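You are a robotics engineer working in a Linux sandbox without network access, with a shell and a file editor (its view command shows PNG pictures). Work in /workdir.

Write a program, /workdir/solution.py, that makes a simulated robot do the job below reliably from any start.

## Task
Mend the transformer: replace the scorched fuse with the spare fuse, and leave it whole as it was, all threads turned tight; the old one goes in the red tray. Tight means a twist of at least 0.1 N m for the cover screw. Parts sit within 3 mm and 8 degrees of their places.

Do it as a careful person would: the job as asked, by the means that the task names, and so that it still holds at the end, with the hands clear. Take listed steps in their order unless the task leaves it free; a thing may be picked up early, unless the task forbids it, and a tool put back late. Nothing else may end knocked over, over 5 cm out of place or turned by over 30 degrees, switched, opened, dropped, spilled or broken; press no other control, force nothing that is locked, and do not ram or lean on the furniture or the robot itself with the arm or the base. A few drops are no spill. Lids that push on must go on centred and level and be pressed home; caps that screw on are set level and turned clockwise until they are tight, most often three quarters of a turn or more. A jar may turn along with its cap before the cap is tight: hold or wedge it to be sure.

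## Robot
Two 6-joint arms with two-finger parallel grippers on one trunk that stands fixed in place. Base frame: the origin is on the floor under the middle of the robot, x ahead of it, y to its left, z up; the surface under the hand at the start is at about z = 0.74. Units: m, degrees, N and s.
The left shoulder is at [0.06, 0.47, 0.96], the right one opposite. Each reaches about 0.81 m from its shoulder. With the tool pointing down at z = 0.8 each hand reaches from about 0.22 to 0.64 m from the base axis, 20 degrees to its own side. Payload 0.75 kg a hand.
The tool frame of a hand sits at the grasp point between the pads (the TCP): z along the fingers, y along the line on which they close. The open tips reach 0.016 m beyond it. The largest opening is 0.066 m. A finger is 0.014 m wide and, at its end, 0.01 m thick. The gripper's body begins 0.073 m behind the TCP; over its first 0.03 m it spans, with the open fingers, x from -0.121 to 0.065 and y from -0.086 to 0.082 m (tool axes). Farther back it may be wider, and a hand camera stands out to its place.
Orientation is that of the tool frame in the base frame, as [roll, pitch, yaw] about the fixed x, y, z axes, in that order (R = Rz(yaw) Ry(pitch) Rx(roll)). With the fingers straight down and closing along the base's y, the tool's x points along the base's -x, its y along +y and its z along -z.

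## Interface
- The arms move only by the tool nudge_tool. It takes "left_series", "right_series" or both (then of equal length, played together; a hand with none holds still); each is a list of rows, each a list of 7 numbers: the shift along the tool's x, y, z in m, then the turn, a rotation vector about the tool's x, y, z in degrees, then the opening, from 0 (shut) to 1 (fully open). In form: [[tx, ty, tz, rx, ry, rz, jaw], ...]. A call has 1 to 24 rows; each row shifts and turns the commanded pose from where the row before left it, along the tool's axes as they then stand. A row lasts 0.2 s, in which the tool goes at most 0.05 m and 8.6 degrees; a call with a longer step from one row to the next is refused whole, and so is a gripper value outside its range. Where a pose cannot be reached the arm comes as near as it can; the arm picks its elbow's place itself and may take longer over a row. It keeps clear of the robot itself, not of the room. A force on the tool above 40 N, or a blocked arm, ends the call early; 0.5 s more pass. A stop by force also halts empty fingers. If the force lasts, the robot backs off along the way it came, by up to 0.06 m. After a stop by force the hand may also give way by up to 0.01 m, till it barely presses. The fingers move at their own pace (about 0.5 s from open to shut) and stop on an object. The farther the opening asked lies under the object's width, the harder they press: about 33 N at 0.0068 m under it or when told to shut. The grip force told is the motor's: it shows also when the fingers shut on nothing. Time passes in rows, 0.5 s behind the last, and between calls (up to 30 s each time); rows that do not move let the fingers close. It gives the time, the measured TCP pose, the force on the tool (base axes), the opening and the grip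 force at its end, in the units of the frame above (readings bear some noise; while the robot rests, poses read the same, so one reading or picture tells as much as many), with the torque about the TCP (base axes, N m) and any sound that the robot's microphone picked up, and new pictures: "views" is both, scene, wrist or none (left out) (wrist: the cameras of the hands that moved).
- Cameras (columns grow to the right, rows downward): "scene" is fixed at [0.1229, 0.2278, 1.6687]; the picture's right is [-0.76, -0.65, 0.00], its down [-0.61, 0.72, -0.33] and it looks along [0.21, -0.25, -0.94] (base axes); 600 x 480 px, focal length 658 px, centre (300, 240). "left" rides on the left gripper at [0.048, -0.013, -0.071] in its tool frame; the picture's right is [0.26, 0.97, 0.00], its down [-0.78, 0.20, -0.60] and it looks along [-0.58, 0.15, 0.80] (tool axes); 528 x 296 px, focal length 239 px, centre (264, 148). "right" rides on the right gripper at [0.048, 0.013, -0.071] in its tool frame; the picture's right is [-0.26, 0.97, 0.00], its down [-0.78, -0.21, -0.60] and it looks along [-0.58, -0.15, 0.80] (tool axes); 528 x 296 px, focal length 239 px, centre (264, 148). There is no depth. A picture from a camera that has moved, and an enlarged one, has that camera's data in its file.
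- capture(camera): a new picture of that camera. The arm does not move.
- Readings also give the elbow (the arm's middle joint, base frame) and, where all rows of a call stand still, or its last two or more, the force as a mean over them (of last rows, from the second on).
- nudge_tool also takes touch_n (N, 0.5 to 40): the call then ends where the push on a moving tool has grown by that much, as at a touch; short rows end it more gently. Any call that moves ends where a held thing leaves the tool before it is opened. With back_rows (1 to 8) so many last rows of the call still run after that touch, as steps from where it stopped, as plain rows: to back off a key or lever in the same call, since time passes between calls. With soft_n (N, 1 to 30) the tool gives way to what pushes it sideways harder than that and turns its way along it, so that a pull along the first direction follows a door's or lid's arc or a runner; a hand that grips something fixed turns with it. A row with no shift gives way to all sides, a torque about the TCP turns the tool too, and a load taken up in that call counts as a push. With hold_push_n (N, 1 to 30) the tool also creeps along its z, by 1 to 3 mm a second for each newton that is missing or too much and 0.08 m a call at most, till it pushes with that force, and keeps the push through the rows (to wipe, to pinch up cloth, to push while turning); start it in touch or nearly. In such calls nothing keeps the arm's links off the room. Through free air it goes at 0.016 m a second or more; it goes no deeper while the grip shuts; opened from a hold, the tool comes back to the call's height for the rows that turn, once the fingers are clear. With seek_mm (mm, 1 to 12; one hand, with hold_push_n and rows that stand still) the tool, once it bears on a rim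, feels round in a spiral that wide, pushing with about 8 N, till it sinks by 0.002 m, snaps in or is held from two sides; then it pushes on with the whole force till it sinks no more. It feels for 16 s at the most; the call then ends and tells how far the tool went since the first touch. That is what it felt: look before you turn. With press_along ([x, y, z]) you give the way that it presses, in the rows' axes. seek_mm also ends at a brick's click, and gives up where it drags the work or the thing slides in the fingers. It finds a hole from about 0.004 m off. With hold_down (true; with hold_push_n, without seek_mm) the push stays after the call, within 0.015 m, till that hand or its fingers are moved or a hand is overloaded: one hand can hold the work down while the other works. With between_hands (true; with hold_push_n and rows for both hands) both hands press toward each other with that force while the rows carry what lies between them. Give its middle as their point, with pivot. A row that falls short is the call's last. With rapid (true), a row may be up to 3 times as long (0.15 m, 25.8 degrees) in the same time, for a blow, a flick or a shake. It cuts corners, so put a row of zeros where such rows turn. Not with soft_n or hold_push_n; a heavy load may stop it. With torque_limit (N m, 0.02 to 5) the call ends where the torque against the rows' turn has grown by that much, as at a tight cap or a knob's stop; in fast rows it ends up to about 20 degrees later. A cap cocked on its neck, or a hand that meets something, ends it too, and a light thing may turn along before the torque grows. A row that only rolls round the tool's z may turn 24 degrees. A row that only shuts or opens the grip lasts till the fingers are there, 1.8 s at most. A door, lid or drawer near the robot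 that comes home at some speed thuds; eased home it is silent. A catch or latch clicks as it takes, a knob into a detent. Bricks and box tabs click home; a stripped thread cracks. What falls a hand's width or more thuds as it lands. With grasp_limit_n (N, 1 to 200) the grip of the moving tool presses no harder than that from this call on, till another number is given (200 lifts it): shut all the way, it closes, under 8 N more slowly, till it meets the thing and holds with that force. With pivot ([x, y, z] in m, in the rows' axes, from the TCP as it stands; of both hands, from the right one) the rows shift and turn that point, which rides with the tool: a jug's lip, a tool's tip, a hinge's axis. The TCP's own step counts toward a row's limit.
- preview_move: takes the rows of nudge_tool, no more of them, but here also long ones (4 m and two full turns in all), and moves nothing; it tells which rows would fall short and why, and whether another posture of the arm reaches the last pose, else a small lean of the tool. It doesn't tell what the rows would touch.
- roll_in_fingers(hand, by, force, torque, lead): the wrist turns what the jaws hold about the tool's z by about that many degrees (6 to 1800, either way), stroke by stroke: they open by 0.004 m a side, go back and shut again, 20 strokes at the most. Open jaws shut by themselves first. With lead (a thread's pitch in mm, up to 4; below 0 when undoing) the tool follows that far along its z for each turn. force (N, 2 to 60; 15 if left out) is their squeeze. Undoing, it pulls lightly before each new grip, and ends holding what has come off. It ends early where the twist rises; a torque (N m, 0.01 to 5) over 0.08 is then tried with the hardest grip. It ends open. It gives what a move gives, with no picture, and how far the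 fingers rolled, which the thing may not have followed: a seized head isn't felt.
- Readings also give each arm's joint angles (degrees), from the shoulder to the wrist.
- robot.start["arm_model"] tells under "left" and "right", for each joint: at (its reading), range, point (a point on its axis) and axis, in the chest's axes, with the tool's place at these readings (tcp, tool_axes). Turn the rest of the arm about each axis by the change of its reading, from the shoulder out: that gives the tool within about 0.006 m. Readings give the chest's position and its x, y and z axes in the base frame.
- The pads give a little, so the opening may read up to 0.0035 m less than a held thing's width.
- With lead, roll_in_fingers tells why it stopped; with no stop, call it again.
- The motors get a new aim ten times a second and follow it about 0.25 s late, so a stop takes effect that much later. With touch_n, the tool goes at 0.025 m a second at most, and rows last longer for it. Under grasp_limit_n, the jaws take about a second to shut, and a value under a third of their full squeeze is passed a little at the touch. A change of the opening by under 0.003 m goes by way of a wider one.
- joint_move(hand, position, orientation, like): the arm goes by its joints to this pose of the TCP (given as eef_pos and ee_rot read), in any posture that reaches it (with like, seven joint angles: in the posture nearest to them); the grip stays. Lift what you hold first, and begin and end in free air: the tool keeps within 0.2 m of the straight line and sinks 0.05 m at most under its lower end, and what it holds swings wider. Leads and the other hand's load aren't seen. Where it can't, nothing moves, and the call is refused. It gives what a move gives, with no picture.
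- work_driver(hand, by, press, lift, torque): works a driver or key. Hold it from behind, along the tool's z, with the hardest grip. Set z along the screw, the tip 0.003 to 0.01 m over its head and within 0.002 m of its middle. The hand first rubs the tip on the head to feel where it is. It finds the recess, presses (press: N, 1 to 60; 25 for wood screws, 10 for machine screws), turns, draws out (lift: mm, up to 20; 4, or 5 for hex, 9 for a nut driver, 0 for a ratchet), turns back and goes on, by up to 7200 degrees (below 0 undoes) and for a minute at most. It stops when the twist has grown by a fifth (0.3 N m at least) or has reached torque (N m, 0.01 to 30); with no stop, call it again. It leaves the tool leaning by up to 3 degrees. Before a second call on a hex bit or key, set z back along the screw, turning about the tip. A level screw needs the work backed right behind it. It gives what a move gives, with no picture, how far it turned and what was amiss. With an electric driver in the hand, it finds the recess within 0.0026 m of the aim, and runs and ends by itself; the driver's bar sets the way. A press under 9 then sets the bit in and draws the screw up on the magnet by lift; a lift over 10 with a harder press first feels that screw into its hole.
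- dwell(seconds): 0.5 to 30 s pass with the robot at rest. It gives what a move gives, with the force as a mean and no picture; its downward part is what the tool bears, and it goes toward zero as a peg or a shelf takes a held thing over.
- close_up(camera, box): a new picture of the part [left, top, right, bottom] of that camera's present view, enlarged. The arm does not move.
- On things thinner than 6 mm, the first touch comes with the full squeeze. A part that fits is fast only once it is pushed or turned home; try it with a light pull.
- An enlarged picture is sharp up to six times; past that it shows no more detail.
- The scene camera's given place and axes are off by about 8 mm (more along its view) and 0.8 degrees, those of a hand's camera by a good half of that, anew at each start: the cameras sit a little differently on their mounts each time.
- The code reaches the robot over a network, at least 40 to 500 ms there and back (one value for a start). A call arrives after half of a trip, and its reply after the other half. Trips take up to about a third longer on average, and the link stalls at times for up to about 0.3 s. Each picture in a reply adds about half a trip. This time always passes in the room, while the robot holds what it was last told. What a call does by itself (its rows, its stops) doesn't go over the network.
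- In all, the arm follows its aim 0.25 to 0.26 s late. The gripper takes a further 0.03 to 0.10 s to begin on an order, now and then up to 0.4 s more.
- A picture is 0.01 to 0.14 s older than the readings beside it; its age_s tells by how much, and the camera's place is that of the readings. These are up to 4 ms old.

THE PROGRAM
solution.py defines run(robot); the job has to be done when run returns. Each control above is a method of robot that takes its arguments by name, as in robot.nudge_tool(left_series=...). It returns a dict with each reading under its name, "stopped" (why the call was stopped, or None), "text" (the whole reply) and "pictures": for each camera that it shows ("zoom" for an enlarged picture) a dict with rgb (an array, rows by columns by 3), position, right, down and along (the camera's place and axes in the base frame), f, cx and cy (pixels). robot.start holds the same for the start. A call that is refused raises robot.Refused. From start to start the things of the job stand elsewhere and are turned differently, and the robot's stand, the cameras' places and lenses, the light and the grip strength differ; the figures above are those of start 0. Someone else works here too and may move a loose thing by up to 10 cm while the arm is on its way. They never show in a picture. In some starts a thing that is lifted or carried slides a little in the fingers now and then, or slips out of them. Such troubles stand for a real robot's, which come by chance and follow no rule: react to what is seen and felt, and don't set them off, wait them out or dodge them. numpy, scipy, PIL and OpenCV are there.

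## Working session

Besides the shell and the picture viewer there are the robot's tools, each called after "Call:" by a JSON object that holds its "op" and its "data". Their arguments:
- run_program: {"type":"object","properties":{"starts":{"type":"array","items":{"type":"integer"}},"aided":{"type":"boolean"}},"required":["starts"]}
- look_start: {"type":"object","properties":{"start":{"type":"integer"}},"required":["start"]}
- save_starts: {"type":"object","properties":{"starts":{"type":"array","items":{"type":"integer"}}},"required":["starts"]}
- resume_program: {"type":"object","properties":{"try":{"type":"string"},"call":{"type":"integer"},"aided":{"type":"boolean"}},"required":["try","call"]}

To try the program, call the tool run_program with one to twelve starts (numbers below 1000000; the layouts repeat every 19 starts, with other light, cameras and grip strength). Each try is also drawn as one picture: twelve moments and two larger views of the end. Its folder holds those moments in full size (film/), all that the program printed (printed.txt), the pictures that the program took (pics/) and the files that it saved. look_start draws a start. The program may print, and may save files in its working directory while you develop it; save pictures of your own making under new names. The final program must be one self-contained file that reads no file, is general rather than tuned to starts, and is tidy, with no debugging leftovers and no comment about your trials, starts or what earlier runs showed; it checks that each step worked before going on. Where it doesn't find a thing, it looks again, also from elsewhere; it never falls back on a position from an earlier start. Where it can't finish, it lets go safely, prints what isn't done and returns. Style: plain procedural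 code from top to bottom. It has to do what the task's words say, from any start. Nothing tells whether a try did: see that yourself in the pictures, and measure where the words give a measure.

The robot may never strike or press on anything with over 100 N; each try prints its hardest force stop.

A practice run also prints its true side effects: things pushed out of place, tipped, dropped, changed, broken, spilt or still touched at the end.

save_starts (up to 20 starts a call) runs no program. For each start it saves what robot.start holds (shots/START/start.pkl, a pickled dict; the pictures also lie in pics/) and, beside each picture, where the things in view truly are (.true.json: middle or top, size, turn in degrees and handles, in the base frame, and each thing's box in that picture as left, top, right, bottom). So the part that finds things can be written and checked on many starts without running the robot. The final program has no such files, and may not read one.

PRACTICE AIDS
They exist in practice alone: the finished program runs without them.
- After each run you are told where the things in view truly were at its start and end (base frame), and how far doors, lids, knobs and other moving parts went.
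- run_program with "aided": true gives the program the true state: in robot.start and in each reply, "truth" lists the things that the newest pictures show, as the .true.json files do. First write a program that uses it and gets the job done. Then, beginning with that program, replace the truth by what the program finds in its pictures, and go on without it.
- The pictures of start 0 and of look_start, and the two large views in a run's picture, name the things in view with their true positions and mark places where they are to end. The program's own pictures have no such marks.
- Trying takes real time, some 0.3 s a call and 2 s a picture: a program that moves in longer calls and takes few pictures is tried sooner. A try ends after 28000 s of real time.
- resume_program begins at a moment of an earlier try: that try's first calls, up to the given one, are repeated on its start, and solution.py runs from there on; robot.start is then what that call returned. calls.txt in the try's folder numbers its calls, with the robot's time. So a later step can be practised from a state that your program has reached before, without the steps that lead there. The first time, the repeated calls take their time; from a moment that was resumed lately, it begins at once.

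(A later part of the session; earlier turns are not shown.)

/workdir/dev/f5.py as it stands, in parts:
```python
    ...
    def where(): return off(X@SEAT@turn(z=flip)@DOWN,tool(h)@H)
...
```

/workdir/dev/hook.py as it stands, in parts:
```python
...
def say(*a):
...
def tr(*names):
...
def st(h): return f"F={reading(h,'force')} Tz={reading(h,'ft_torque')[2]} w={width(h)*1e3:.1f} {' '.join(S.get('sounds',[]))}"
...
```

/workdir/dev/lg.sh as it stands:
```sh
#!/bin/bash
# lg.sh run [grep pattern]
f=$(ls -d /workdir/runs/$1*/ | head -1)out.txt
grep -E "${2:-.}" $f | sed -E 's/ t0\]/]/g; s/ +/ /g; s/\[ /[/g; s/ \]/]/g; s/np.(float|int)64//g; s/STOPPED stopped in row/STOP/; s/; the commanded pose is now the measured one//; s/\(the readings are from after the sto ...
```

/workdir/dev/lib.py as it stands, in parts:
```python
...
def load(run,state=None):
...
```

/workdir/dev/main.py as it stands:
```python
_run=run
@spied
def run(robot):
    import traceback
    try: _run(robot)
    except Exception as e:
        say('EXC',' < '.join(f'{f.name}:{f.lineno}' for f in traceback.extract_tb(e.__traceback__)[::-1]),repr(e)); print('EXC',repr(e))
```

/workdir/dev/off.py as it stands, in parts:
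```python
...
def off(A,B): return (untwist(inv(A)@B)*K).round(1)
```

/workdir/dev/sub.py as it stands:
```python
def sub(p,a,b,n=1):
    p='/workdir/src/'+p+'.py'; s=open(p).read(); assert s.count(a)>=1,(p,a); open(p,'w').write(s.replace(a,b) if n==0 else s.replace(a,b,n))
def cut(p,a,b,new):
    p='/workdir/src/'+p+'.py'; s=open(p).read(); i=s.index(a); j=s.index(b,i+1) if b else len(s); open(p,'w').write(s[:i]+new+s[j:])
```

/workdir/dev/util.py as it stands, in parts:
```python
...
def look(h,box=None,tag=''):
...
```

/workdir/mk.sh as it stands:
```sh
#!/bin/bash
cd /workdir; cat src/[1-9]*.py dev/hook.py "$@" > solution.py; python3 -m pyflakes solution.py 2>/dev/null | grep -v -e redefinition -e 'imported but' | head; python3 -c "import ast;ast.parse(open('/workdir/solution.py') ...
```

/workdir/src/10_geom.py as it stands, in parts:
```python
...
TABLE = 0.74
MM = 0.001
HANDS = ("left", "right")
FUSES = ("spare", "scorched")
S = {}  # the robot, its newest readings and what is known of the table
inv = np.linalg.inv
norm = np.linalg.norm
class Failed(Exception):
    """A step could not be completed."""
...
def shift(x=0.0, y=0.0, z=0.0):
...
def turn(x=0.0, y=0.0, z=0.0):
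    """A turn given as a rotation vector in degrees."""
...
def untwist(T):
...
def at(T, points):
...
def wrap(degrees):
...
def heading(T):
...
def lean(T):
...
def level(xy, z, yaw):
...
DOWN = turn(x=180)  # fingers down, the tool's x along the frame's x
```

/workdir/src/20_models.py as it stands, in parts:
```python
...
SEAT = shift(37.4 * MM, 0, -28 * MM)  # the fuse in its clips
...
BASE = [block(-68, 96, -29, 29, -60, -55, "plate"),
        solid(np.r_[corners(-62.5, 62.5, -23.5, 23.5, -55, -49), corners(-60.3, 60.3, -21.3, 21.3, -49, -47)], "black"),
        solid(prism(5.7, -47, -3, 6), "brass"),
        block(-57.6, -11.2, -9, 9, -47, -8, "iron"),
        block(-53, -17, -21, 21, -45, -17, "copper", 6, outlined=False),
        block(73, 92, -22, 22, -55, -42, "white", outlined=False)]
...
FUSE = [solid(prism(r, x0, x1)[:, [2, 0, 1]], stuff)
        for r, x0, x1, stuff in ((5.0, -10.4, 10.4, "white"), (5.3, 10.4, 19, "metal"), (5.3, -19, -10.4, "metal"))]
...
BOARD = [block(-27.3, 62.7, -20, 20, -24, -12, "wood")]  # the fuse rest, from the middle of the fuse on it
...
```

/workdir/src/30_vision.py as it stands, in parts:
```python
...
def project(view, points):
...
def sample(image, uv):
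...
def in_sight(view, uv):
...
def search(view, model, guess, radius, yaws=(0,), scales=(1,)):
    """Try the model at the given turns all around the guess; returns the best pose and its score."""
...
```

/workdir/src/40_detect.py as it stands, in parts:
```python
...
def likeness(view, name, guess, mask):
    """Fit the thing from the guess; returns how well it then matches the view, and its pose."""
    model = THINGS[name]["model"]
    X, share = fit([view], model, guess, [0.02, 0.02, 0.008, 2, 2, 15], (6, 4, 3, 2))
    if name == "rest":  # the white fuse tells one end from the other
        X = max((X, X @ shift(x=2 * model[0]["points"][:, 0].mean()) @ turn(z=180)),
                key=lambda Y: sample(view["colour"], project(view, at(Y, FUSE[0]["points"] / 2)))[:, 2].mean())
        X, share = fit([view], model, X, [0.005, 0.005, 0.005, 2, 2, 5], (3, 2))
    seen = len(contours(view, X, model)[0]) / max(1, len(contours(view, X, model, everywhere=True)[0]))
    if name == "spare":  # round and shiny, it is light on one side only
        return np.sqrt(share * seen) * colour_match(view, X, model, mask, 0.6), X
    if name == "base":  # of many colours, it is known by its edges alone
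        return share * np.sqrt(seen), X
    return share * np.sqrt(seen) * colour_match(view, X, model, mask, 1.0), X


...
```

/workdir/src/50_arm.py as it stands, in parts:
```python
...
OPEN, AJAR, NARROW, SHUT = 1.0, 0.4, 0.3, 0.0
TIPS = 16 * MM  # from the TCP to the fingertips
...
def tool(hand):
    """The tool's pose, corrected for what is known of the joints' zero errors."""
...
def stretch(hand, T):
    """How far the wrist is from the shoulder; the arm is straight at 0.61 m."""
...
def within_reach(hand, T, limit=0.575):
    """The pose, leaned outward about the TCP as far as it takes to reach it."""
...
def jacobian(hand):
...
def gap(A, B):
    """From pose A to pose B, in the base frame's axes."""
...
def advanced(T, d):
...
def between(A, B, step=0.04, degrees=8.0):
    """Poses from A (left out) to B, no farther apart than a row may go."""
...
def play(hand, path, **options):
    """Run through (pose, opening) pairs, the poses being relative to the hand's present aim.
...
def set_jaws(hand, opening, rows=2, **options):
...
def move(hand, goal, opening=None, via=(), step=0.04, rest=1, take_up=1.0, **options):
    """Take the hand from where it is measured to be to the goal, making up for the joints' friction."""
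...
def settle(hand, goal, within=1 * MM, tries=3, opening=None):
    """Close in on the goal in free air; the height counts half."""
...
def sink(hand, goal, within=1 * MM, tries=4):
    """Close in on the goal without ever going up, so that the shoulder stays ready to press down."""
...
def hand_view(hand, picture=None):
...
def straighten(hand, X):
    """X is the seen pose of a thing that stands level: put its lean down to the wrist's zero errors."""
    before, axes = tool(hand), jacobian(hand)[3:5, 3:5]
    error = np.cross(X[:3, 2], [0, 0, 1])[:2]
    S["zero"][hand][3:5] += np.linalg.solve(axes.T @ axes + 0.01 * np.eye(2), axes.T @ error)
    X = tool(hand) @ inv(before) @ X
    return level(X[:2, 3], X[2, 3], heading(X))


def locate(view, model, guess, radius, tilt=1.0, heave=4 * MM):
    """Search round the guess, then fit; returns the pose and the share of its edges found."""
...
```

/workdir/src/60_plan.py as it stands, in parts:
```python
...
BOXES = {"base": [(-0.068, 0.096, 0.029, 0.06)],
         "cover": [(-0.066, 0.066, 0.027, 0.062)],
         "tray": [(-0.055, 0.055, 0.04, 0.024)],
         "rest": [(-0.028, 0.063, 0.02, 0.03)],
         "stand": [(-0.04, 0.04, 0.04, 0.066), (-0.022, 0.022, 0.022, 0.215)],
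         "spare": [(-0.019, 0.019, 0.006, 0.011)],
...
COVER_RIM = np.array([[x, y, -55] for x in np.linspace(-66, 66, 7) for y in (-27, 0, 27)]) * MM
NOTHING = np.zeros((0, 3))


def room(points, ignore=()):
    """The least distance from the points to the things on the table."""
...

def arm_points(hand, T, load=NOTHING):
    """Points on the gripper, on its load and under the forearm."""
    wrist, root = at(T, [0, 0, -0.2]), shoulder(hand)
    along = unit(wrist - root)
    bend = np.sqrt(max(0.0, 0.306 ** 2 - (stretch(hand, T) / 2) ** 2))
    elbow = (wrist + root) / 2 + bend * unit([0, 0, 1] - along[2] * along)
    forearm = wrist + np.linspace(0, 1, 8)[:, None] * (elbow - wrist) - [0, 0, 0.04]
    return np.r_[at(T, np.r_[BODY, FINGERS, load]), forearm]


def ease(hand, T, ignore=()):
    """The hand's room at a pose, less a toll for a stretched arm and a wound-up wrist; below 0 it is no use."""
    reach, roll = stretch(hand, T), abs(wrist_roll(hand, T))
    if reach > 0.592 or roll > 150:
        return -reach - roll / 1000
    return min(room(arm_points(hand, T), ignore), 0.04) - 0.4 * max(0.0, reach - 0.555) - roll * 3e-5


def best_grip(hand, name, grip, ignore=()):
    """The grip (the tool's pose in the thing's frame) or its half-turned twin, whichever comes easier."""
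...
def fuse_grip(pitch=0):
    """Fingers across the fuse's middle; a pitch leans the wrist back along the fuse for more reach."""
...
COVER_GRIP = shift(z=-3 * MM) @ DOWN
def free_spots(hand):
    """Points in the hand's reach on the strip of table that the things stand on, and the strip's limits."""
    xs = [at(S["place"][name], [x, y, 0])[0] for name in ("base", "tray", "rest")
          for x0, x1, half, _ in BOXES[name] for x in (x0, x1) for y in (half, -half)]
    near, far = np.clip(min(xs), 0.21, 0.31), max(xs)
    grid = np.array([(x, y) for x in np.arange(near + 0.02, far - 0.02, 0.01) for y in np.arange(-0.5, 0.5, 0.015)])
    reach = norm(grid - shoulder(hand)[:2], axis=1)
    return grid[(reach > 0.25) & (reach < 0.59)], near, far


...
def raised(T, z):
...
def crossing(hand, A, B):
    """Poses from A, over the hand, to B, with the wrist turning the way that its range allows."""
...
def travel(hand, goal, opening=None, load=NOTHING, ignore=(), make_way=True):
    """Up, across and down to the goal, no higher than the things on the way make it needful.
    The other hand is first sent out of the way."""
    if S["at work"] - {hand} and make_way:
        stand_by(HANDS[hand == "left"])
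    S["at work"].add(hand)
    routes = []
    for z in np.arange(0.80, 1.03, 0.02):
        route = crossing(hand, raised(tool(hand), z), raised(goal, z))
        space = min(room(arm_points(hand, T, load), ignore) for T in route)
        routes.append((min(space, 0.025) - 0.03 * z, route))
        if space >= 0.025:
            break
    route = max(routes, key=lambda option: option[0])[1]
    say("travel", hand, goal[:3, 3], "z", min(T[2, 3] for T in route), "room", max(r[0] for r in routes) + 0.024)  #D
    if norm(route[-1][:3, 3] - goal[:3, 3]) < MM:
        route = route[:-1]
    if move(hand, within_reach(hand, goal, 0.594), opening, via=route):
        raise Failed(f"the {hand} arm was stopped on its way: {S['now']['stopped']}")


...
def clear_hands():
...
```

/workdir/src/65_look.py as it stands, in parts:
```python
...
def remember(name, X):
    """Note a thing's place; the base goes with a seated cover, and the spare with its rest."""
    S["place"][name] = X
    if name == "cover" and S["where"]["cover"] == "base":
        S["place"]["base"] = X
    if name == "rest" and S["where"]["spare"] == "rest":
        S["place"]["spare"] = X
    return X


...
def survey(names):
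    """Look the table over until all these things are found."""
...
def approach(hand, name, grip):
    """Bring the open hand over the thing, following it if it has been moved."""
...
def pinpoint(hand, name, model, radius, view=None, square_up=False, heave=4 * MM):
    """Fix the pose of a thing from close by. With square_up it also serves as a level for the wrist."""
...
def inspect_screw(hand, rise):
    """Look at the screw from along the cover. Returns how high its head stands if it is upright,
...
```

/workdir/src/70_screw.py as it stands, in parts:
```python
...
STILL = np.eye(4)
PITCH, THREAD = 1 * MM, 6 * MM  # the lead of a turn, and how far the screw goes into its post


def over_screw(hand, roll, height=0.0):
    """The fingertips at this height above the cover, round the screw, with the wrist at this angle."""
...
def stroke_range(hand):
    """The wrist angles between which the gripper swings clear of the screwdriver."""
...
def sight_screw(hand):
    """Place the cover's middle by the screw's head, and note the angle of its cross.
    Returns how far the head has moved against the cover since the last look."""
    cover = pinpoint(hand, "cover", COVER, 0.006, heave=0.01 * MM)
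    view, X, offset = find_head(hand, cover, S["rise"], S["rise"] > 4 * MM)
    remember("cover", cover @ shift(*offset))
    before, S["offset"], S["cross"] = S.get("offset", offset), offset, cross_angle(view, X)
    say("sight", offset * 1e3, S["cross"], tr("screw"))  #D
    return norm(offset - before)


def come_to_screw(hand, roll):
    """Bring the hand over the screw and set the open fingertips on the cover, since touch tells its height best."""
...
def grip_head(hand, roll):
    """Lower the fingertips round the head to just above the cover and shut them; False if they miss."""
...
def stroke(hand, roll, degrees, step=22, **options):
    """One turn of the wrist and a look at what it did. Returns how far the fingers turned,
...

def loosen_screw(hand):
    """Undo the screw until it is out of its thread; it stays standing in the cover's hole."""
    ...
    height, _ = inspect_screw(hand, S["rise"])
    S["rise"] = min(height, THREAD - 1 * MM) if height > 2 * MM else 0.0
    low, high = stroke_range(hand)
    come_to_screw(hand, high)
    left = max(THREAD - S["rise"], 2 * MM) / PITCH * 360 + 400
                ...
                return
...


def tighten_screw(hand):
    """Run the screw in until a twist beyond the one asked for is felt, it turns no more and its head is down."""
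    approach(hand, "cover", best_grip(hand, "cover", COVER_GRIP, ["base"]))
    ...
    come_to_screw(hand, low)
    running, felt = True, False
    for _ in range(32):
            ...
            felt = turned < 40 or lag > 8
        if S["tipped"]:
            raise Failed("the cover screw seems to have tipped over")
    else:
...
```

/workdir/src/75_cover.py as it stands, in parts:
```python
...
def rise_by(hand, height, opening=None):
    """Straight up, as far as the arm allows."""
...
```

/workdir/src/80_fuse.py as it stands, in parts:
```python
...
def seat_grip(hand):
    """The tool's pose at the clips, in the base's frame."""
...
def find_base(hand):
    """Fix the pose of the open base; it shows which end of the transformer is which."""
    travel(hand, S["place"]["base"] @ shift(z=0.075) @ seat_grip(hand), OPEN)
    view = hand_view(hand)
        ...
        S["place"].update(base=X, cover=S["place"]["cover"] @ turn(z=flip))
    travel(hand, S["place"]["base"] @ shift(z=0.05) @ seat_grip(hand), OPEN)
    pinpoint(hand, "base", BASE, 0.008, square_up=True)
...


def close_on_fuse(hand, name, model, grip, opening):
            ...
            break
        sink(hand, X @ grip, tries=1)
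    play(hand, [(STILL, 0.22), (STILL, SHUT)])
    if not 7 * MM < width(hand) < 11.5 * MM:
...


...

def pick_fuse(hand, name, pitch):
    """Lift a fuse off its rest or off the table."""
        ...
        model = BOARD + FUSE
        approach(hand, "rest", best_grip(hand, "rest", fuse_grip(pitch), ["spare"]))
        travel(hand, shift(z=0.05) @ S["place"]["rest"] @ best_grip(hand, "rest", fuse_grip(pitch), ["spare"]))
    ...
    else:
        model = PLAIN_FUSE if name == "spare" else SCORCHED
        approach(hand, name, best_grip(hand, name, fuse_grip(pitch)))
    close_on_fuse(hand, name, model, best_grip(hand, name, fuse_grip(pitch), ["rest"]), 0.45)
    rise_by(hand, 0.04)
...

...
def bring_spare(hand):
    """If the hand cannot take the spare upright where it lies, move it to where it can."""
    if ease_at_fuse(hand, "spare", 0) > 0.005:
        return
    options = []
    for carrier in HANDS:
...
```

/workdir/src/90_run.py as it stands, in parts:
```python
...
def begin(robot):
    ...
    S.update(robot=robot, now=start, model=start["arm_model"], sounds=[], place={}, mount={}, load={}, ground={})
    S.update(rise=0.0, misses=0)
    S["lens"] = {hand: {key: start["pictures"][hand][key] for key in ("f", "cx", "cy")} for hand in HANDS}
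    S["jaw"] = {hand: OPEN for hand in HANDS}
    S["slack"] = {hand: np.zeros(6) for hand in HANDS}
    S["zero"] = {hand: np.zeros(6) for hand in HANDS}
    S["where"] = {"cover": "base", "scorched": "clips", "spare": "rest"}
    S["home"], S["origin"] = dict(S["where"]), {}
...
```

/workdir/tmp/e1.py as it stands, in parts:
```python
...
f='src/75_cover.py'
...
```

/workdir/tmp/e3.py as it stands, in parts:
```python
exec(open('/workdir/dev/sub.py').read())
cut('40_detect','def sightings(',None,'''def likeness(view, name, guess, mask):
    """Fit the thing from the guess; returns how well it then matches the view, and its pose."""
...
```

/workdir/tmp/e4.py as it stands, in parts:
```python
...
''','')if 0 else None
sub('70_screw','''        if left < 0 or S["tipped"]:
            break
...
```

```bash
cd /workdir; cat > tmp/g.py <<'E'
exec(open('/workdir/dev/off.py').read())
import re,collections
from scipy.optimize import least_squares
O=pickle.load(open('runs/043_start56/grid.pkl','rb'))['out']
R=collections.defaultdict(list)
for a,o,G,n,t in O:
    m=re.search(r'row (\d+): the arm would meet.*?short by ([\d.]+) m and ([\d.]+)',t)
    R[a,o].append((G,.12+float(m[2]) if m and int(m[1])==n else np.nan))
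for k in R: print(k,len(R[k]),np.array([r[1]*1e3 for r in R[k][:16]]).round())
def xlim(G,P,r,X0,Z0):
    W=np.einsum('nij,kj->nki',G[:,:3,:3],P); dz=(W[...,2]+G[:,2,3,None]-Z0).clip(0)
    need=np.where(dz<r,np.sqrt((r*r-dz*dz).clip(1e-9)),-3*(dz-r))
    return (X0+need-W[...,0]).max(1)
for k in ((.3,.3),(.8,.8)):
    G=np.array([r[0] for r in R[k] if r[1]==r[1]]); x=np.array([r[1] for r in R[k] if r[1]==r[1]]); best=None; rng=np.random.default_rng(0)
    def un(p): return np.array([[p[0],p[1],p[2]],[p[0],-p[1],p[2]],[p[3],p[4],p[5]],[p[3],-p[4],p[5]],[p[6],0,p[7]],[p[8],0,p[9]]]),p[10],p[11],p[12]
    for t in range(60):
        p0=np.array([0,30,-30,0,50,-80,-100,-120,40,-80,30,150,850])*1e-3+rng.normal(0,.015,13); p0[10]=abs(p0[10])
        r=least_squares(lambda p:xlim(G,*un(p))-x,p0,loss='soft_l1',f_scale=.003,max_nfev=60)
        if best is None or r.cost<best.cost: best=r
    e=best.fun*1e3; print(k,len(x),(best.x*1e3).round(),np.percentile(e,[1,5,25,50,75,95,99]))
E
time python3 tmp/g.py
```

```text
(1, 1) 40 [226. 229. 266.  nan 214. 209. 189. 243. 203. 224. 214. 204. 228. 240. 181. 168.]
(1, 0.3) 40 [225. 228. 265.  nan 214. 208. 187. 242. 201. 223. 213. 203. 226. 239. 180. 169.]
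(0.3, 0.3) 350 [215. 228. 266.  nan 203. 212. 184. 228. 194. 209. 206. 201. 215. 240. 183.  nan]
(0.8, 0.8) 250 [222. 228. 265.  nan 209. 208. 186. 237. 199. 219. 208. 201. 223. 239. 180.  nan]
(0.3, 0.3) 326 [   1.    9.  -11.    4.   64.  -88. -107. -129.   45.  -89.   71.  128.  803.] [-13.92 -10.4   -4.53  -0.11   4.25  12.66  30.66]
(0.8, 0.8) 234 [  10.   54.  -69.    1.   26.  -12. -106. -123.   49. -101.   50.  146.  812.] [-17.18 -13.47  -3.96   0.01   4.64  11.57  35.31]
real	0m47.297s
user	0m47.133s
sys	0m0.146s
```

```bash
cd /workdir; cat > tmp/g.py <<'E'
exec(open('/workdir/dev/off.py').read())
import re,collections
from scipy.optimize import least_squares
from multiprocessing import Pool
O=pickle.load(open('runs/043_start56/grid.pkl','rb'))['out']
R=[]
for a,o,G,n,t in O:
    m=re.search(r'row (\d+): the arm would meet.*?short by ([\d.]+) m and ([\d.]+)',t)
    if m and int(m[1])==n and float(m[3])<.5 and a==o: R.append((G,.12+float(m[2]),a*.033))
G=np.array([r[0] for r in R]); x=np.array([r[1] for r in R]); h=np.array([r[2] for r in R])
def xlim(p,K):
    Z0=p[0]; Q=p[1:].reshape(K,4); out=[]
    for sg in (1,-1):
        P=np.tile(Q[:,:3],(len(G),1,1)); P[:,:2,1]+=h[:,None]; P[...,1]*=sg
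        W=np.einsum('nij,nkj->nki',G[:,:3,:3],P); r=Q[:,3]; dz=(W[...,2]+G[:,2,3,None]-Z0).clip(0)
        need=np.where(dz<.95*r,np.sqrt((r*r-dz*dz).clip(1e-9)),.312*r-3*(dz-.95*r))
        out.append(.15+need-W[...,0])
    return np.concatenate(out,1).max(1)
def go(a):
    K,seed=a; rng=np.random.default_rng(seed)
    p0=np.array([850, 0,5,10,30, 0,15,-50,35, 0,55,-85,35, -100,10,-120,35, 45,10,-85,35, -50,20,-90,35, 0,0,-150,50][:1+4*K])*1e-3; p0=p0+rng.normal(0,.012,len(p0)); p0[4::4]=abs(p0[4::4])
    r=least_squares(lambda p:xlim(p,K)-x,p0,loss='soft_l1',f_scale=.002,max_nfev=80); return r.cost,r.x,r.fun
for K in (5,7):
    c,p,e=min(Pool(4).map(go,[(K,s) for s in range(40)]),key=lambda t:t[0]); print(K,len(x),p[0],(p[1:].reshape(K,4)*1e3).round().tolist(),np.percentile(e*1e3,[1,5,25,50,75,95,99]))
up=np.array([lean(g)<1 for g in G])&(h<.012)
im=np.full((500,1100,3),255,np.uint8)
for g,xx in zip(G[up],x[up]):
    t=(g[2,3]-.75)/.1; cv2.circle(im,(int(550+3*heading(g)),int(480-(xx-.16)*5000)),5,(int(255*t),0,int(255*(1-t))),-1)
cv2.imwrite('tmp/v.png',im)
E
nproc; time python3 tmp/g.py
```

```text
2
5 598 0.8142205855586843 [[1.0, 5.0, 10.0, 34.0], [-0.0, 6.0, -45.0, 54.0], [3.0, 42.0, -102.0, 70.0], [-118.0, 10.0, -115.0, 31.0], [55.0, -0.0, -92.0, 37.0]] [-10.16  -6.    -2.3   -0.24   2.37   9.4   34.77]
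7 598 0.8140648024424985 [[1.0, 5.0, 10.0, 34.0], [-0.0, 5.0, -44.0, 55.0], [17.0, 67.0, -88.0, 42.0], [-108.0, 5.0, -123.0, 44.0], [51.0, -0.0, -95.0, 41.0], [-15.0, 56.0, -98.0, 51.0], [-16.0, -15.0, -154.0, 60.0]] [-10.49  -5.73  -2.14  -0.21   2.13   9.04  34.81]
real	5m57.066s
user	11m39.185s
sys	0m0.570s
```

View /workdir/tmp/v.png

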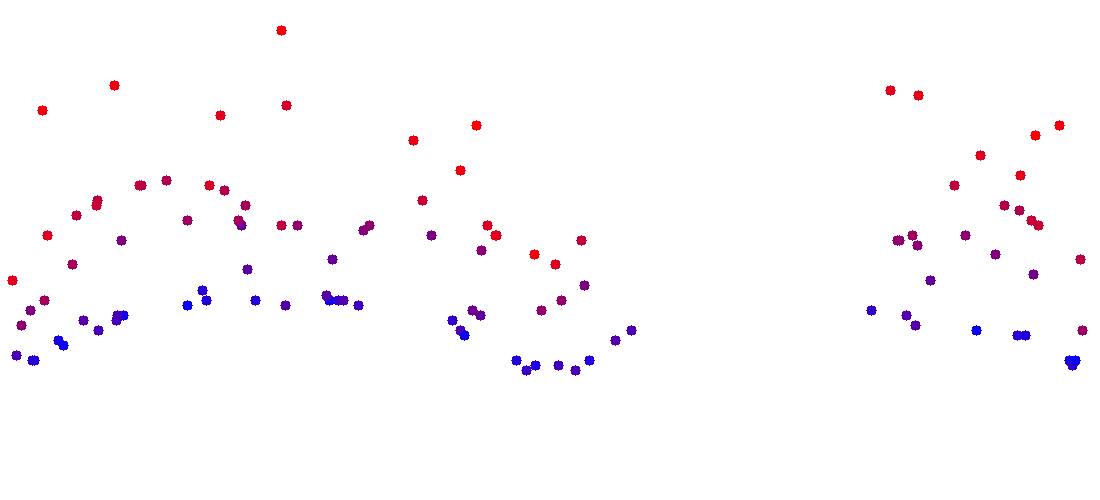

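```bash
cd /workdir; cat > dev/g7.py <<'E'
import re
@spied
def run(robot):
    begin(robot); out=[]
    for h in HANDS: move(h, within_reach(h, raised(tool(h), 1.05)))
    clear_hands(); hand='left'; set_jaws(hand,AJAR,3)
    for yaw in (-53,127,-90):
      for pitch in (-30,0,20,35):
        row_=[]
        for roll in (-35,-25,-15,0,15,25,35):
            G=level([.12,.078],.764,yaw)@DOWN@turn(x=roll)@turn(y=-pitch)@shift(-pitch*.13*MM,0,-11.5*MM)
            A=shift(0.2,0,0)@G
            route=crossing(hand,tool(hand),A)[::6]+[A,G]
            rows=[];T=tool(hand)
            for B in route:
                d=untwist(inv(T)@B); rows.append([*map(float,d[:3].round(4)),*map(float,np.degrees(d[3:]).round(1)),AJAR]); T=B
            t=robot.preview_move(**{hand+'_series':rows})['text']
            m=re.search(r'row (\d+): the arm would meet.*?short by ([\d.]+) m and ([\d.]+)',t)
            row_.append(round(120+1e3*float(m[2])) if m and int(m[1])==len(rows) else -1)
        say(yaw,pitch,row_)
    travel(hand,level([.3,.1],.8,180)@DOWN)
    move(hand,level([.15,.1],.8,180)@DOWN); say(S['now']['stopped'],[k for k in S['now']][-8:],S['now']['text'][:400])
E
./mk.sh dev/g7.py
```

```text
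(no output)
```

Call:
{"op": "run_program", "data": {"starts": [56], "aided": true}}

```text
start 56: the program ran to its end; ended at 21 s after 91 calls; force stops 0; side effects: none; picture: runs/044_start56/film.png
truly, at the start (base frame, m): transformer base middle [0.35, -0.175, 0.768], turned -81.0 degrees; blue transformer cover middle [0.348, -0.161, 0.772], turned -81.0 degrees; spare fuse middle [0.202, 0.078, 0.764], turned -53.0 degrees; cover screw middle [0.348, -0.161, 0.796], turned -81.0 degrees; red tray top [0.345, 0.021, 0.744], turned 81.0 degrees; red tray middle [0.345, 0.021, 0.752], turned 81.0 degrees; orange screwdriver middle [0.339, -0.375, 0.85], turned -74.0 degrees; wooden fuse rest middle [0.214, 0.064, 0.751], turned -53.0 degrees; wooden tool stand middle [0.337, -0.37, 0.773], turned -68.0 degrees; transformer leaflet middle [0.597, -0.15, 0.873], turned -98.0 degrees
truly, at the end (base frame, m): transformer base middle [0.35, -0.175, 0.768], turned -81.0 degrees; blue transformer cover middle [0.348, -0.161, 0.772], turned -81.0 degrees; spare fuse middle [0.202, 0.078, 0.764], turned -53.0 degrees; cover screw middle [0.348, -0.161, 0.796], turned -81.0 degrees; red tray top [0.345, 0.021, 0.744], turned 81.0 degrees; wooden fuse rest middle [0.214, 0.064, 0.751], turned -53.0 degrees; red tray middle [0.345, 0.021, 0.752], turned 81.0 degrees; orange screwdriver middle [0.339, -0.375, 0.85], turned -74.0 degrees; wooden tool stand middle [0.337, -0.37, 0.773], turned -68.0 degrees
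truly, parts that move: brown mailer right inner wall turns from 90 (shut) to 0 (open) degrees: 0 at the start, 0 to 0 on the way, 0 at the end; brown mailer right wall top turns from 90 (shut) to 0 (open) degrees: 0 at the start, 0 to 0 on the way, 0 at the end
```

```bash
cd /workdir; grep -v travel runs/044_start56/out.txt | cut -c1-800 | cut -d' ' -f3-
```

```text
-53 -30 [-1, -1, -1, 288, -1, -1, -1]
-53 0 [-1, -1, -1, 220, 264, 278, 299]
-53 20 [196, 197, -1, 209, 247, 258, 273]
-53 35 [-1, 197, -1, 204, 236, -1, -1]
127 -30 [259, 249, 240, 204, 200, 199, 195]
127 0 [301, 281, 266, 223, 209, 200, 195]
127 20 [319, 305, 286, 242, 225, 216, 208]
127 35 [-1, 320, 305, -1, 244, 236, 229]
-90 -30 [194, 198, 205, 250, 281, -1, -1]
-90 0 [197, 198, 202, 213, 277, -1, -1]
-90 20 [-1, 197, 204, 237, 282, -1, -1]
-90 35 [-1, -1, -1, 255, 282, -1, -1]
None ['right_grasp_force', 'right_joint angles', 'right_elbow', "left joints allow a turn about the tool's z of", 'chest position', 'chest axes', 'truth', 'pictures'] clock: 20.7
0.0967, 0.8048]
0.3, -179.5]
-9.9, -3.5]
0.14, 0.05]


[70.8, 24.1, 0.0, 109.0, -0.4, 46.8, 71.5]
0.2998, 1.2095]
out of reach, approached as far as the arm can: row 5 (row 5: the arm would meet the robot's 
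```

```bash
cd /workdir; cat > tmp/e.py <<'E'
import sys; sys.path.insert(0,'dev')
from sub import *
sub('50_arm','''    X = tool(hand) @ inv(before) @ X
''','''    S["skew"][hand] = jacobian(hand) @ S["zero"][hand]
    X = tool(hand) @ inv(before) @ X
''')
sub('90_run','''    S["slack"] = {hand: np.zeros(6) for hand in HANDS}
    S["zero"] = {hand: np.zeros(6) for hand in HANDS}
''','''    for key in ("slack", "zero", "skew"):
        S[key] = {hand: np.zeros(6) for hand in HANDS}
''')
sub('90_run','S.update(rise=0.0, misses=0)','S.update(rise=0.0, misses=0, trunk=np.array([0.15, 0.814]), undrawn={})')
sub('60_plan','''NOTHING = np.zeros((0, 3))
''','''NOTHING = np.zeros((0, 3))
# Balls round one side of the shut gripper that the robot keeps off its trunk (centre, radius); two ride on the finger
BALLS = np.array([[1, 5, 10, 34], [0, 6, -45, 54], [3, 42, -102, 70], [-118, 10, -115, 31], [55, 0, -92, 37]]) * MM
''')
sub('60_plan','''def arm_points(''','''def footprint(name):
    """Points round a thing, at the height of the table."""
    X = S["place"][name]
    outline = [[x, y, 0] for x0, x1, half, _ in BOXES[name] for x in np.linspace(x0, x1, 5) for y in (half, -half)]
    return at(level(X[:2, 3], TABLE, heading(X)), outline)


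def trunk_room(hand, T, opening=AJAR):
    """How far the gripper stays from where the robot would stop it at the front or the top of its trunk."""
    balls = BALLS + np.outer([1, 1, 0, 0, 0], [0, 0.033 * opening, 0, 0])
    balls = np.r_[balls, balls * [1, -1, 1, 1]]
    out = at(advanced(T, -S["skew"][hand]), balls[:, :3])[:, [0, 2]] - S["trunk"]
    return (norm(out.clip(0), axis=1) - balls[:, 3]).min()


def shortfall(hand, name, grips, ignore):
    """How far to draw a thing away from the trunk so that the hand has room at these (pose, opening) pairs."""
    x = S["place"][name][0, 3]
    distance, most = 0.0, S["undrawn"].setdefault(name, x) + 0.034 - x
    while (distance < most and min(trunk_room(hand, shift(distance) @ T, opening) for T, opening in grips) < 0.012
           and room(footprint(name) + [distance, 0, 0], ignore) > 0.006):
        distance += 1 * MM
    say("shortfall", name, distance, x, S["skew"][hand][:3] * 1e3)  #D
    return distance


def arm_points(''')
sub('60_plan','return min(room(arm_points(hand, T), ignore), 0.04) - 0.4','''space = min(room(arm_points(hand, T), ignore), trunk_room(hand, T), 0.04)
    return space - 0.4''')
cut('60_plan','    xs = [at(S["place"][name], [x, y, 0])[0]','    reach = norm(grid','''    xs = np.concatenate([footprint(name)[:, 0] for name in ("base", "tray", "rest")])
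    near, far = np.clip(min(xs), 0.21, 0.31), max(xs)
    grid = np.array([(x, y) for x in np.arange(max(near + 0.02, 0.26), far - 0.02, 0.01) for y in np.arange(-0.5, 0.5, 0.015)])
''')
sub('60_plan','space = min(room(arm_points(hand, T, load), ignore) for T in route)','space = min(min(room(arm_points(hand, T, load), ignore), trunk_room(hand, T, OPEN) + 0.015) for T in route)')
sub('40_detect','''    if name == "spare":  # round''','''    if name in FUSES:  # unlike a stripe, it has ends
        beyond = project(view, at(X, [[x * MM, 0, 0] for x in (-32, -29, -26, 26, 29, 32)]))
        beyond = beyond[in_sight(view, beyond)]
        share *= 1 - sample(mask.astype(np.float32), beyond).mean() if len(beyond) else 0.0
    if name == "spare":  # round''')
# screw
sub('70_screw','''def loosen_screw(hand):''','''def draw_out_transformer(hand):
    """If the transformer stands too near the trunk for the hand, draw it a little away by its screw."""
    for _ in range(2):
        X = S["place"]["cover"]
        grips = [(X @ COVER_GRIP, OPEN)] + [(X @ turn(z=flip) @ SEAT @ fuse_grip(), AJAR) for flip in (0, 180)]
        distance = shortfall(hand, "base", grips, ["cover", "base"])
        if distance < 5 * MM:
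            return
        roll = max(range(-120, 121, 30), key=lambda r: ease(hand, over_screw(hand, r), ["cover", "base"]))
        come_to_screw(hand, roll)
        if grip_head(hand, roll):
            before = tool(hand)
            move(hand, shift(distance, 0, 1 * MM) @ before, step=3 * MM)
            remember("cover", shift(*gap(before, tool(hand))[:2]) @ S["place"]["cover"])
        set_jaws(hand, AJAR)
        inspect_screw(hand, S["rise"])


def loosen_screw(hand):''')
sub('70_screw','''else 0.0
    low, high = stroke_range(hand)''','''else 0.0
    draw_out_transformer(hand)
    low, high = stroke_range(hand)''')
sub('70_screw','''    Returns how far the head has moved against the cover since the last look."""
    cover =''','''    Returns how far the head has moved since the last look, both against the cover and against the table."""
    place = S["place"]["cover"][:2, 3]
    cover =''')
sub('70_screw','return norm(offset - before)','return min(norm(offset - before), norm(S["place"]["cover"][:2, 3] - place))')
cut('70_screw','    running, felt = True, False','        if S["tipped"]:\n            raise','''    running, felt, twist_limit = True, False, 0.13
    for _ in range(32):
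        if running and S["rise"] > 1.2 * MM:
            turned, lag, _ = stroke(hand, low, high - low)
            running = S["rise"] > 3 * MM or (turned > 0 and lag < 20)
        elif not felt:
            turned, lag, felt = stroke(hand, low, 130, step=5.5, torque_limit=twist_limit)
            if lag > 20:
                twist_limit = max(TIGHT, twist_limit - 0.015)
        else:
            turned, lag, _ = stroke(hand, low, 45, step=4)
            if turned > 40 and lag > 30:
                break
            felt = turned < 40 or lag > 8
''')
sub('70_screw','''into its post
''','''into its post
TIGHT = 0.1  # N m
''')
sub('70_screw','until a twist beyond the one asked for is felt','until at least the twist asked for is felt')
# fuse
sub('80_fuse','''        sink(hand, X @ grip, tries=1)
''','''        if "robot's body" in S["reply"]:
            S["trunk"] += [6 * MM, 0]
            raise Failed(f"the trunk keeps the hand from the {name} fuse")
        sink(hand, X @ grip, tries=1)
''')
sub('80_fuse','"robot\'s body" in S["reply"]','"robot\'s body" in S["now"]["text"]')
sub('80_fuse','best_grip(hand, name, fuse_grip(pitch), ["rest"]), 0.45)','best_grip(hand, name, fuse_grip(pitch), ["rest"]), AJAR)')
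sub('80_fuse','''def pick_fuse(hand, name, pitch):''','''def find_rest(hand, grip):
    approach(hand, "rest", grip)
    travel(hand, shift(z=0.05) @ S["place"]["rest"] @ grip)
    pinpoint(hand, "rest", BOARD + FUSE, 0.012, square_up=True)


def draw_out_rest():
    """If the spare lies too near the trunk for a hand, slide its rest a little away under the shut fingertips."""
    hand = min(HANDS, key=lambda h: stretch(h, S["place"]["rest"] @ DOWN))

    def lacking():
        return shortfall(hand, "rest", [(S["place"]["rest"] @ fuse_grip(), AJAR)], ["rest", "spare"])

    for _ in range(3):
        if lacking() < 5 * MM:
            return
        touches = [shift(38 * MM, 0, TIPS - 12 * MM) @ turn(z=yaw) @ DOWN for yaw in range(0, 360, 30)]
        touch = max(touches, key=lambda G: ease(hand, S["place"]["rest"] @ G, ["rest", "spare"]))
        find_rest(hand, touch)
        distance = lacking()
        settle(hand, shift(z=0.022) @ S["place"]["rest"] @ touch, 2 * MM, opening=0.05)
        move(hand, shift(z=0.004) @ S["place"]["rest"] @ touch, step=0.01)
        play(hand, [(STILL, 0.05)] * 6, hold_push_n=4)
        before = tool(hand)
        play(hand, [(inv(before) @ T, 0.05) for T in between(before, shift(distance) @ before, 2.5 * MM)], hold_push_n=4)
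        remember("rest", shift(*gap(before, tool(hand))[:2]) @ S["place"]["rest"])
        say("drawn", gap(before, tool(hand)) * K, st(hand))  #D
        rise_by(hand, 0.05)
        find_rest(hand, touch)
        say("rest", tr("spare", "rest"))  #D


def pick_fuse(hand, name, pitch):''')
cut('80_fuse','        approach(hand, "rest", best_grip','    else:\n        model = PLAIN','''        find_rest(hand, best_grip(hand, "rest", fuse_grip(pitch), ["spare"]))
''')
sub('80_fuse','''move it to where it can."""
''','''move it to where it can."""
    if S["where"]["spare"] == "rest":
        draw_out_rest()
''')
E
python3 tmp/e.py; ./mk.sh dev/main.py; dev/lg.sh 040_start55 . 200 | grep -A22 -B4 'TROUBLE' | grep -v travel | cut -c1-230 | head -40; sed -n 1,60p src/30_vision.py
```

```text
125 t218 locate .991 [.8 1.4 -. -.7 .4 .1]
129 t222 locate 1.0 [-.2 -.2 . -. . .1]
133 t227 locate 1.0 [.7 -. .3 .3 . -.1]
135 t228 cover in hand .991 [-.1 -.2 .1 -.3 -. .1] F=[-1.7, -2.9, 3.7] Tz=0.05 w=53.9 [cover [.276, -.061, .773] y-116]
136 t230 TROUBLE open_transformer the cover slipped out of the fingers [cover [.276, -.061, .772] y-116] [base [.271, -.074, .768] y-116] [screw [.277, -.061, .802] y-14] [spare [.239, .098, .764] y-8
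137 t231 STOP 1 (right hand): the held thing left the tool
140 t234 recognise cover [(0.89), (0.0)] [.27 -.06 .8]
142 t237 locate 1.0 [. .8 -. . .1 .1]
146 t240 locate .992 [.1 -.4 .1 . -. -.1]
149 t244 locate 1.0 [1.5 .2 1. .4 -.3 .]
151 t246 cover in hand .946 [-.2 -.3 -.9 .4 .2 -.4] F=[.5, -.3, 3.7] Tz=-.04 w=53.9 [cover [.277, -.061, .773] y-116]
154 t249 cover in hand 1.0 [-.3 .1 . . . .1] F=[.3, .7, -7.7] Tz=0.02 w=53.9 [cover [.277, -.062, .84] y-116]
154 t249 parking .039 1569
156 t256 cover in hand .991 [-.2 . -.1 . . .1] F=[2.2, 2.6, 2.1] Tz=-.01 w=53.9 [cover [.36, -.125, .839] y-116 t1]
159 t259 cover in hand 1.0 [-.2 . . -.1 -.1 -.] F=[1.1, -.3, 2.6] Tz=-.05 w=53.9 [cover [.359, -.128, .814] y-116]
161 t261 cover in hand .991 [-.2 . . -.1 -.1 -.] F=[-3.4, -3.8, .4] Tz=-.03 w=53.9 [cover [.357, -.128, .795] y-116]
163 t262 cover in hand .991 [-.1 -. . -. -.1 .] F=[-2.1, -2.9, 2.0] Tz=-.05 w=53.9 [cover [.359, -.127, .786] y-116]
166 t267 cover in hand .991 [-.1 -. . .1 .2 -.] F=[.9, 2.0, 3.1] Tz=-.02 w=53.9 [cover [.36, -.126, .768] y-116]
166 t267 offset [1.7 .2 . -.1 -. -.2] F=[.9, 2.0, 3.1] Tz=-.02 w=53.9 
169 t271 locate 1.0 [-.8 .2 -.4 . . -.1]
169 t271 released [cover [.36, -.126, .767] y-117] [base [.268, -.08, .768] y-117] [screw [.36, -.126, .791] y-14]
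169 t271 MARK bin_old_fuse
171 t273 locate .269 [-7.2 .8 -4.5 .1 .6 -1.3]
# ---------------------------------------------------------------- pictures

def nominal_mount(hand):
    side = 1 if hand == "right" else -1
    right, along = np.array([-0.2560 * side, 0.9667, 0]), np.array([-0.5762, -0.1526 * side, 0.8029])
    axes = Rotation.from_matrix(np.c_[right, np.cross(along, right), along]).as_matrix()
    return frame(axes, (0.048, 0.013 * side, -0.071))


def pixels(view, points):
    """Where points given in the camera's frame lie in the picture."""
    return points[..., :2] / np.maximum(points[..., 2:], 0.004) * view["f"] + [view["cx"] - 0.5, view["cy"] - 0.5]


def project(view, points):
    return pixels(view, at(inv(view["camera"]), points))


def ground(view, uv, z):
    """Where the ray through a pixel meets the height z."""
    ray = view["camera"][:3, :3] @ [(uv[0] + 0.5 - view["cx"]) / view["f"], (uv[1] + 0.5 - view["cy"]) / view["f"], 1]
    eye = view["camera"][:3, 3]
    return eye + ray * (z - eye[2]) / min(ray[2], -1e-3)


def sample(image, uv):
    grid = np.asarray(uv, np.float32).reshape(-1, uv.shape[-2], 2)
    values = cv2.remap(image, grid[..., 0], grid[..., 1], cv2.INTER_LINEAR, borderMode=cv2.BORDER_REPLICATE)
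    return values.reshape(uv.shape[:-1] + image.shape[2:])


def fill_hull(mask, uv):
    cv2.fillConvexPoly(mask, cv2.convexHull(np.round(uv).clip(-1e4, 1e4).astype(np.int32)), 1)


def make_view(picture, camera, tool=None, width=0.0):
    """A picture with its colours scaled so that the table is a grey of 1, and with the fingers masked."""
    view = dict(rgb=picture["rgb"], f=picture["f"], cx=picture["cx"], cy=picture["cy"], camera=camera, tool=tool)
    rgb = cv2.GaussianBlur(picture["rgb"].astype(np.float32), (0, 0), 0.8)
    few = rgb[::4, ::4].reshape(-1, 3)
    total = few.sum(1).clip(1)
    greyish = (abs(few[:, 0] - few[:, 2]) < 0.11 * total) & (total > 150) & (total < 690)
    colour = rgb / (np.median(few[greyish], 0) if greyish.sum() > 200 else np.float32(110))
    view["colour"] = colour
    view["traits"] = np.dstack([0.7 * colour[..., 0] + 0.3 * colour[..., 1] - colour[..., 2], 0.6 * colour.mean(2)])
    hidden = np.zeros(rgb.shape[:2], np.uint8)
    if tool is not None:
        for side in (1, -1):
            fill_hull(hidden, project(view, at(tool, finger_tip(width, side, 62))))
    view["hidden"] = cv2.dilate(hidden, np.ones((7, 7), np.uint8))
    return view


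def in_sight(view, uv):
    rows, columns = view["hidden"].shape
    seen = (uv[:, 0] > 3) & (uv[:, 0] < columns - 4) & (uv[:, 1] > 3) & (uv[:, 1] < rows - 4)
    seen[seen] = view["hidden"][uv[seen, 1].astype(int), uv[seen, 0].astype(int)] == 0
    return seen
```

```bash
cd /workdir; dev/lg.sh 040_start55 . 150 | awk '$1>=169' | grep -E 'locate|recogn| base |seat |released|MARK' | head -12; dev/lg.sh 040_start55 . 150 | sed -n '/MARK close/,$p' | grep -E 'locate|recogn| base |seat |released|MARK' | head -12; python3 dev/sv.py 040_start55 2 1.1 171 140
```

```text
169 t271 locate 1.0 [-.8 .2 -.4 . . -.1]
169 t271 released [cover [.36, -.126, .767] y-117] [base [.268, -.08, .768] y-117] [screw [.36, -.126, .791] y-14]
169 t271 MARK bin_old_fuse
171 t273 locate .269 [-7.2 .8 -4.5 .1 .6 -1.3]
171 t273 locate .365 [-4. .1 -.4 -.2 .5 -1.2]
183 t293 recognise base [(0.72), (0.64), (0.43), (0.34), (0.31), (0.28)] [.28 -.06 .8]
185 t307 recognise base [(0.78)] [.27 -.07 .8]
187 t310 locate .819 [.5 -1.1 -.8 -.7 .1 .1]
188 t310 locate .812 [. . . -. . .]
188 t310 base [.27 -.07 .8] -118.025 [base [.268, -.08, .768] y-117]
190 t312 locate .835 [.3 -.2 -.2 -.3 .1 .]
192 t314 locate .696 [-.1 -.2 .5 -.2 .2 .1]
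278 t438 MARK close_transformer
280 t441 locate .841 [.2 .5 -. -. -.1 -.]
280 t441 locate .476 [-1.7 -. .9 -.5 2. .1]
282 t443 locate .809 [.2 -.6 .1 .1 .2 .]
283 t443 locate .821 [-. -. .1 -. . .]
283 t443 base [.27 -.07 .8] -118.319 [base [.267, -.082, .768] y-118]
285 t445 locate .861 [.4 -.2 -.2 . -.2 -.1]
287 t447 locate .865 [.4 -.5 .1 .1 .2 .]
288 t447 seat [270.53 -68.74 799.85] 799.408 [base [.267, -.082, .768] y-118]
291 t454 recognise cover [(0.91)] [.36 -.13 .79]
293 t456 locate 1.0 [-.2 -.2 .1 -.6 . .2]
297 t460 locate 1.0 [-. . -.1 . .1 .]
```

View /workdir/tmp/v.png

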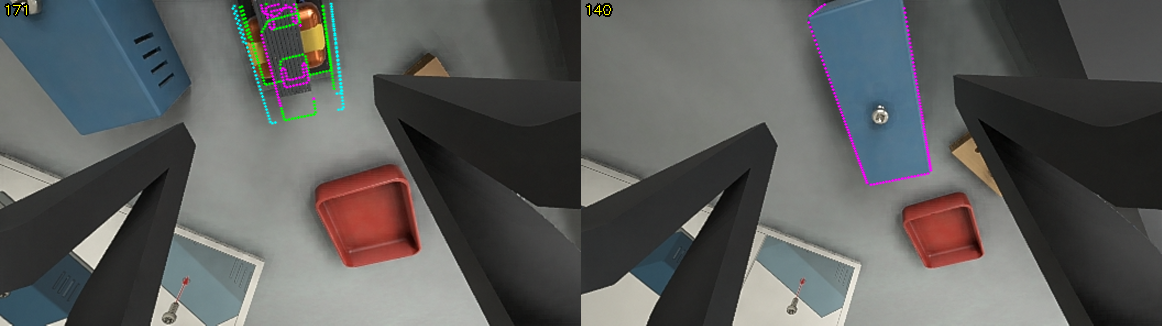

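```bash
cd /workdir; cat > tmp/e.py <<'E'
import sys; sys.path.insert(0,'dev')
from sub import *
sub('65_look','''    """Note a thing's place; the base goes with a seated cover, and the spare with its rest."""
''','''    """Note a thing's place; the base goes with a seated cover, and the spare with its rest.
    If the base turns out to face the other way, so does the cover that came off it."""
    if name == "base" and abs(wrap(heading(X) - heading(S["place"]["base"]))) > 90:
        S["place"]["cover"] = S["place"]["cover"] @ turn(z=180)
''')
cut('80_fuse','    travel(hand, S["place"]["base"] @ shift(z=0.075) @ seat_grip(hand), OPEN)','    travel(hand, S["place"]["base"] @ shift(z=0.05)','''    grip = best_grip(hand, "base", COVER_GRIP)
    travel(hand, within_reach(hand, S["place"]["base"] @ shift(z=0.06) @ grip @ shift(x=0.04)), OPEN)
    view = hand_view(hand)
    X, share = max((locate(view, BASE, S["place"]["base"] @ turn(z=flip), 0.02, tilt=2) for flip in (0, 180)),
                   key=lambda f: f[1])
    if share < 0.45:
        survey(["base"])
        approach(hand, "base", seat_grip(hand))
    else:
        remember("base", X)
''')
E
python3 tmp/e.py; ./mk.sh dev/main.py; dev/lg.sh 040_start49 . 260 | grep -A12 -B3 'TROUBLE open' | grep -v -e travel -e locate | cut -c1-260 | head -14; grep -h -B2 'TROUBLE.*cover slipped' runs/0[234]*/out.txt | grep -E 'TROUBLE|in hand' | sed -E 's/.*(\[cover [^y]*y[-0-9]* t[0-9.]*).*(\[screw [^y]*y[-0-9]* t[0-9.]*).*/   \1 \2/; s/.*in hand.*(\[cover.*)/\1/'
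```

```text
125 t211 cover in hand .991 [-.1 -.1 -. -.9 .2 -.1] F=[-1.8, -1.3, 1.8] Tz=-.03 w=53.4 [cover [.456, -.089, .773] y-117]
127 t215 TROUBLE open_transformer the cover slipped out of the fingers [cover [.456, -.09, .772] y-117] [base [.449, -.102, .768] y-117] [screw [.41, -.079, .748] y-161 t180] [spare [.34, .084, .764] y-98 t9] [tray [.321, -.056, .752] y91]
128 t216 STOP 1 (right hand): the held thing left the tool
131 t219 recognise cover [(0.94), (0.45), (0.31)] [.46 -.09 .8]
140 t227 cover in hand .991 [. -.2 . .4 -.1 .1] F=[-7.8, -6.5, 3.1] Tz=-.02 w=53.8 [cover [.456, -.09, .773] y-117]
143 t230 cover in hand .964 [-.1 -. -. .2 .1 .] F=[2.6, 1.9, -6.1] Tz=-.02 w=53.8 [cover [.454, -.092, .834] y-117 t1]
143 t230 parking .027 3502
145 t240 cover in hand 1.0 [-. . -6.6 -. .2 -.1] F=[1.7, 1.4, 3.3] Tz=-.04 w=53.8 [cover [.306, -.233, .832] y-87 t1]
[cover [0.298, -0.138, 0.768] y-12 t0]
   [cover [0.299, -0.097, 0.769] y-16 t85 [screw [0.309, -0.065, 0.759] y-66 t154
   [cover [0.305, -0.161, 0.865] y-16 t119 [screw [0.309, -0.081, 0.744] y30 t76
[cover [0.251, -0.199, 0.768] y49 t180]
   [cover [0.248, -0.199, 0.768] y52 t179 [screw [0.309, -0.081, 0.744] y30 t76
[cover [0.456, -0.089, 0.773] y-117 t0]
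   [cover [0.456, -0.09, 0.772] y-117 t0 [screw [0.41, -0.079, 0.748] y-161 t180
[cover [0.276, -0.061, 0.773] y-116 t0]
   [cover [0.276, -0.061, 0.772] y-116 t0 [screw [0.277, -0.061, 0.802] y-14 t0
```

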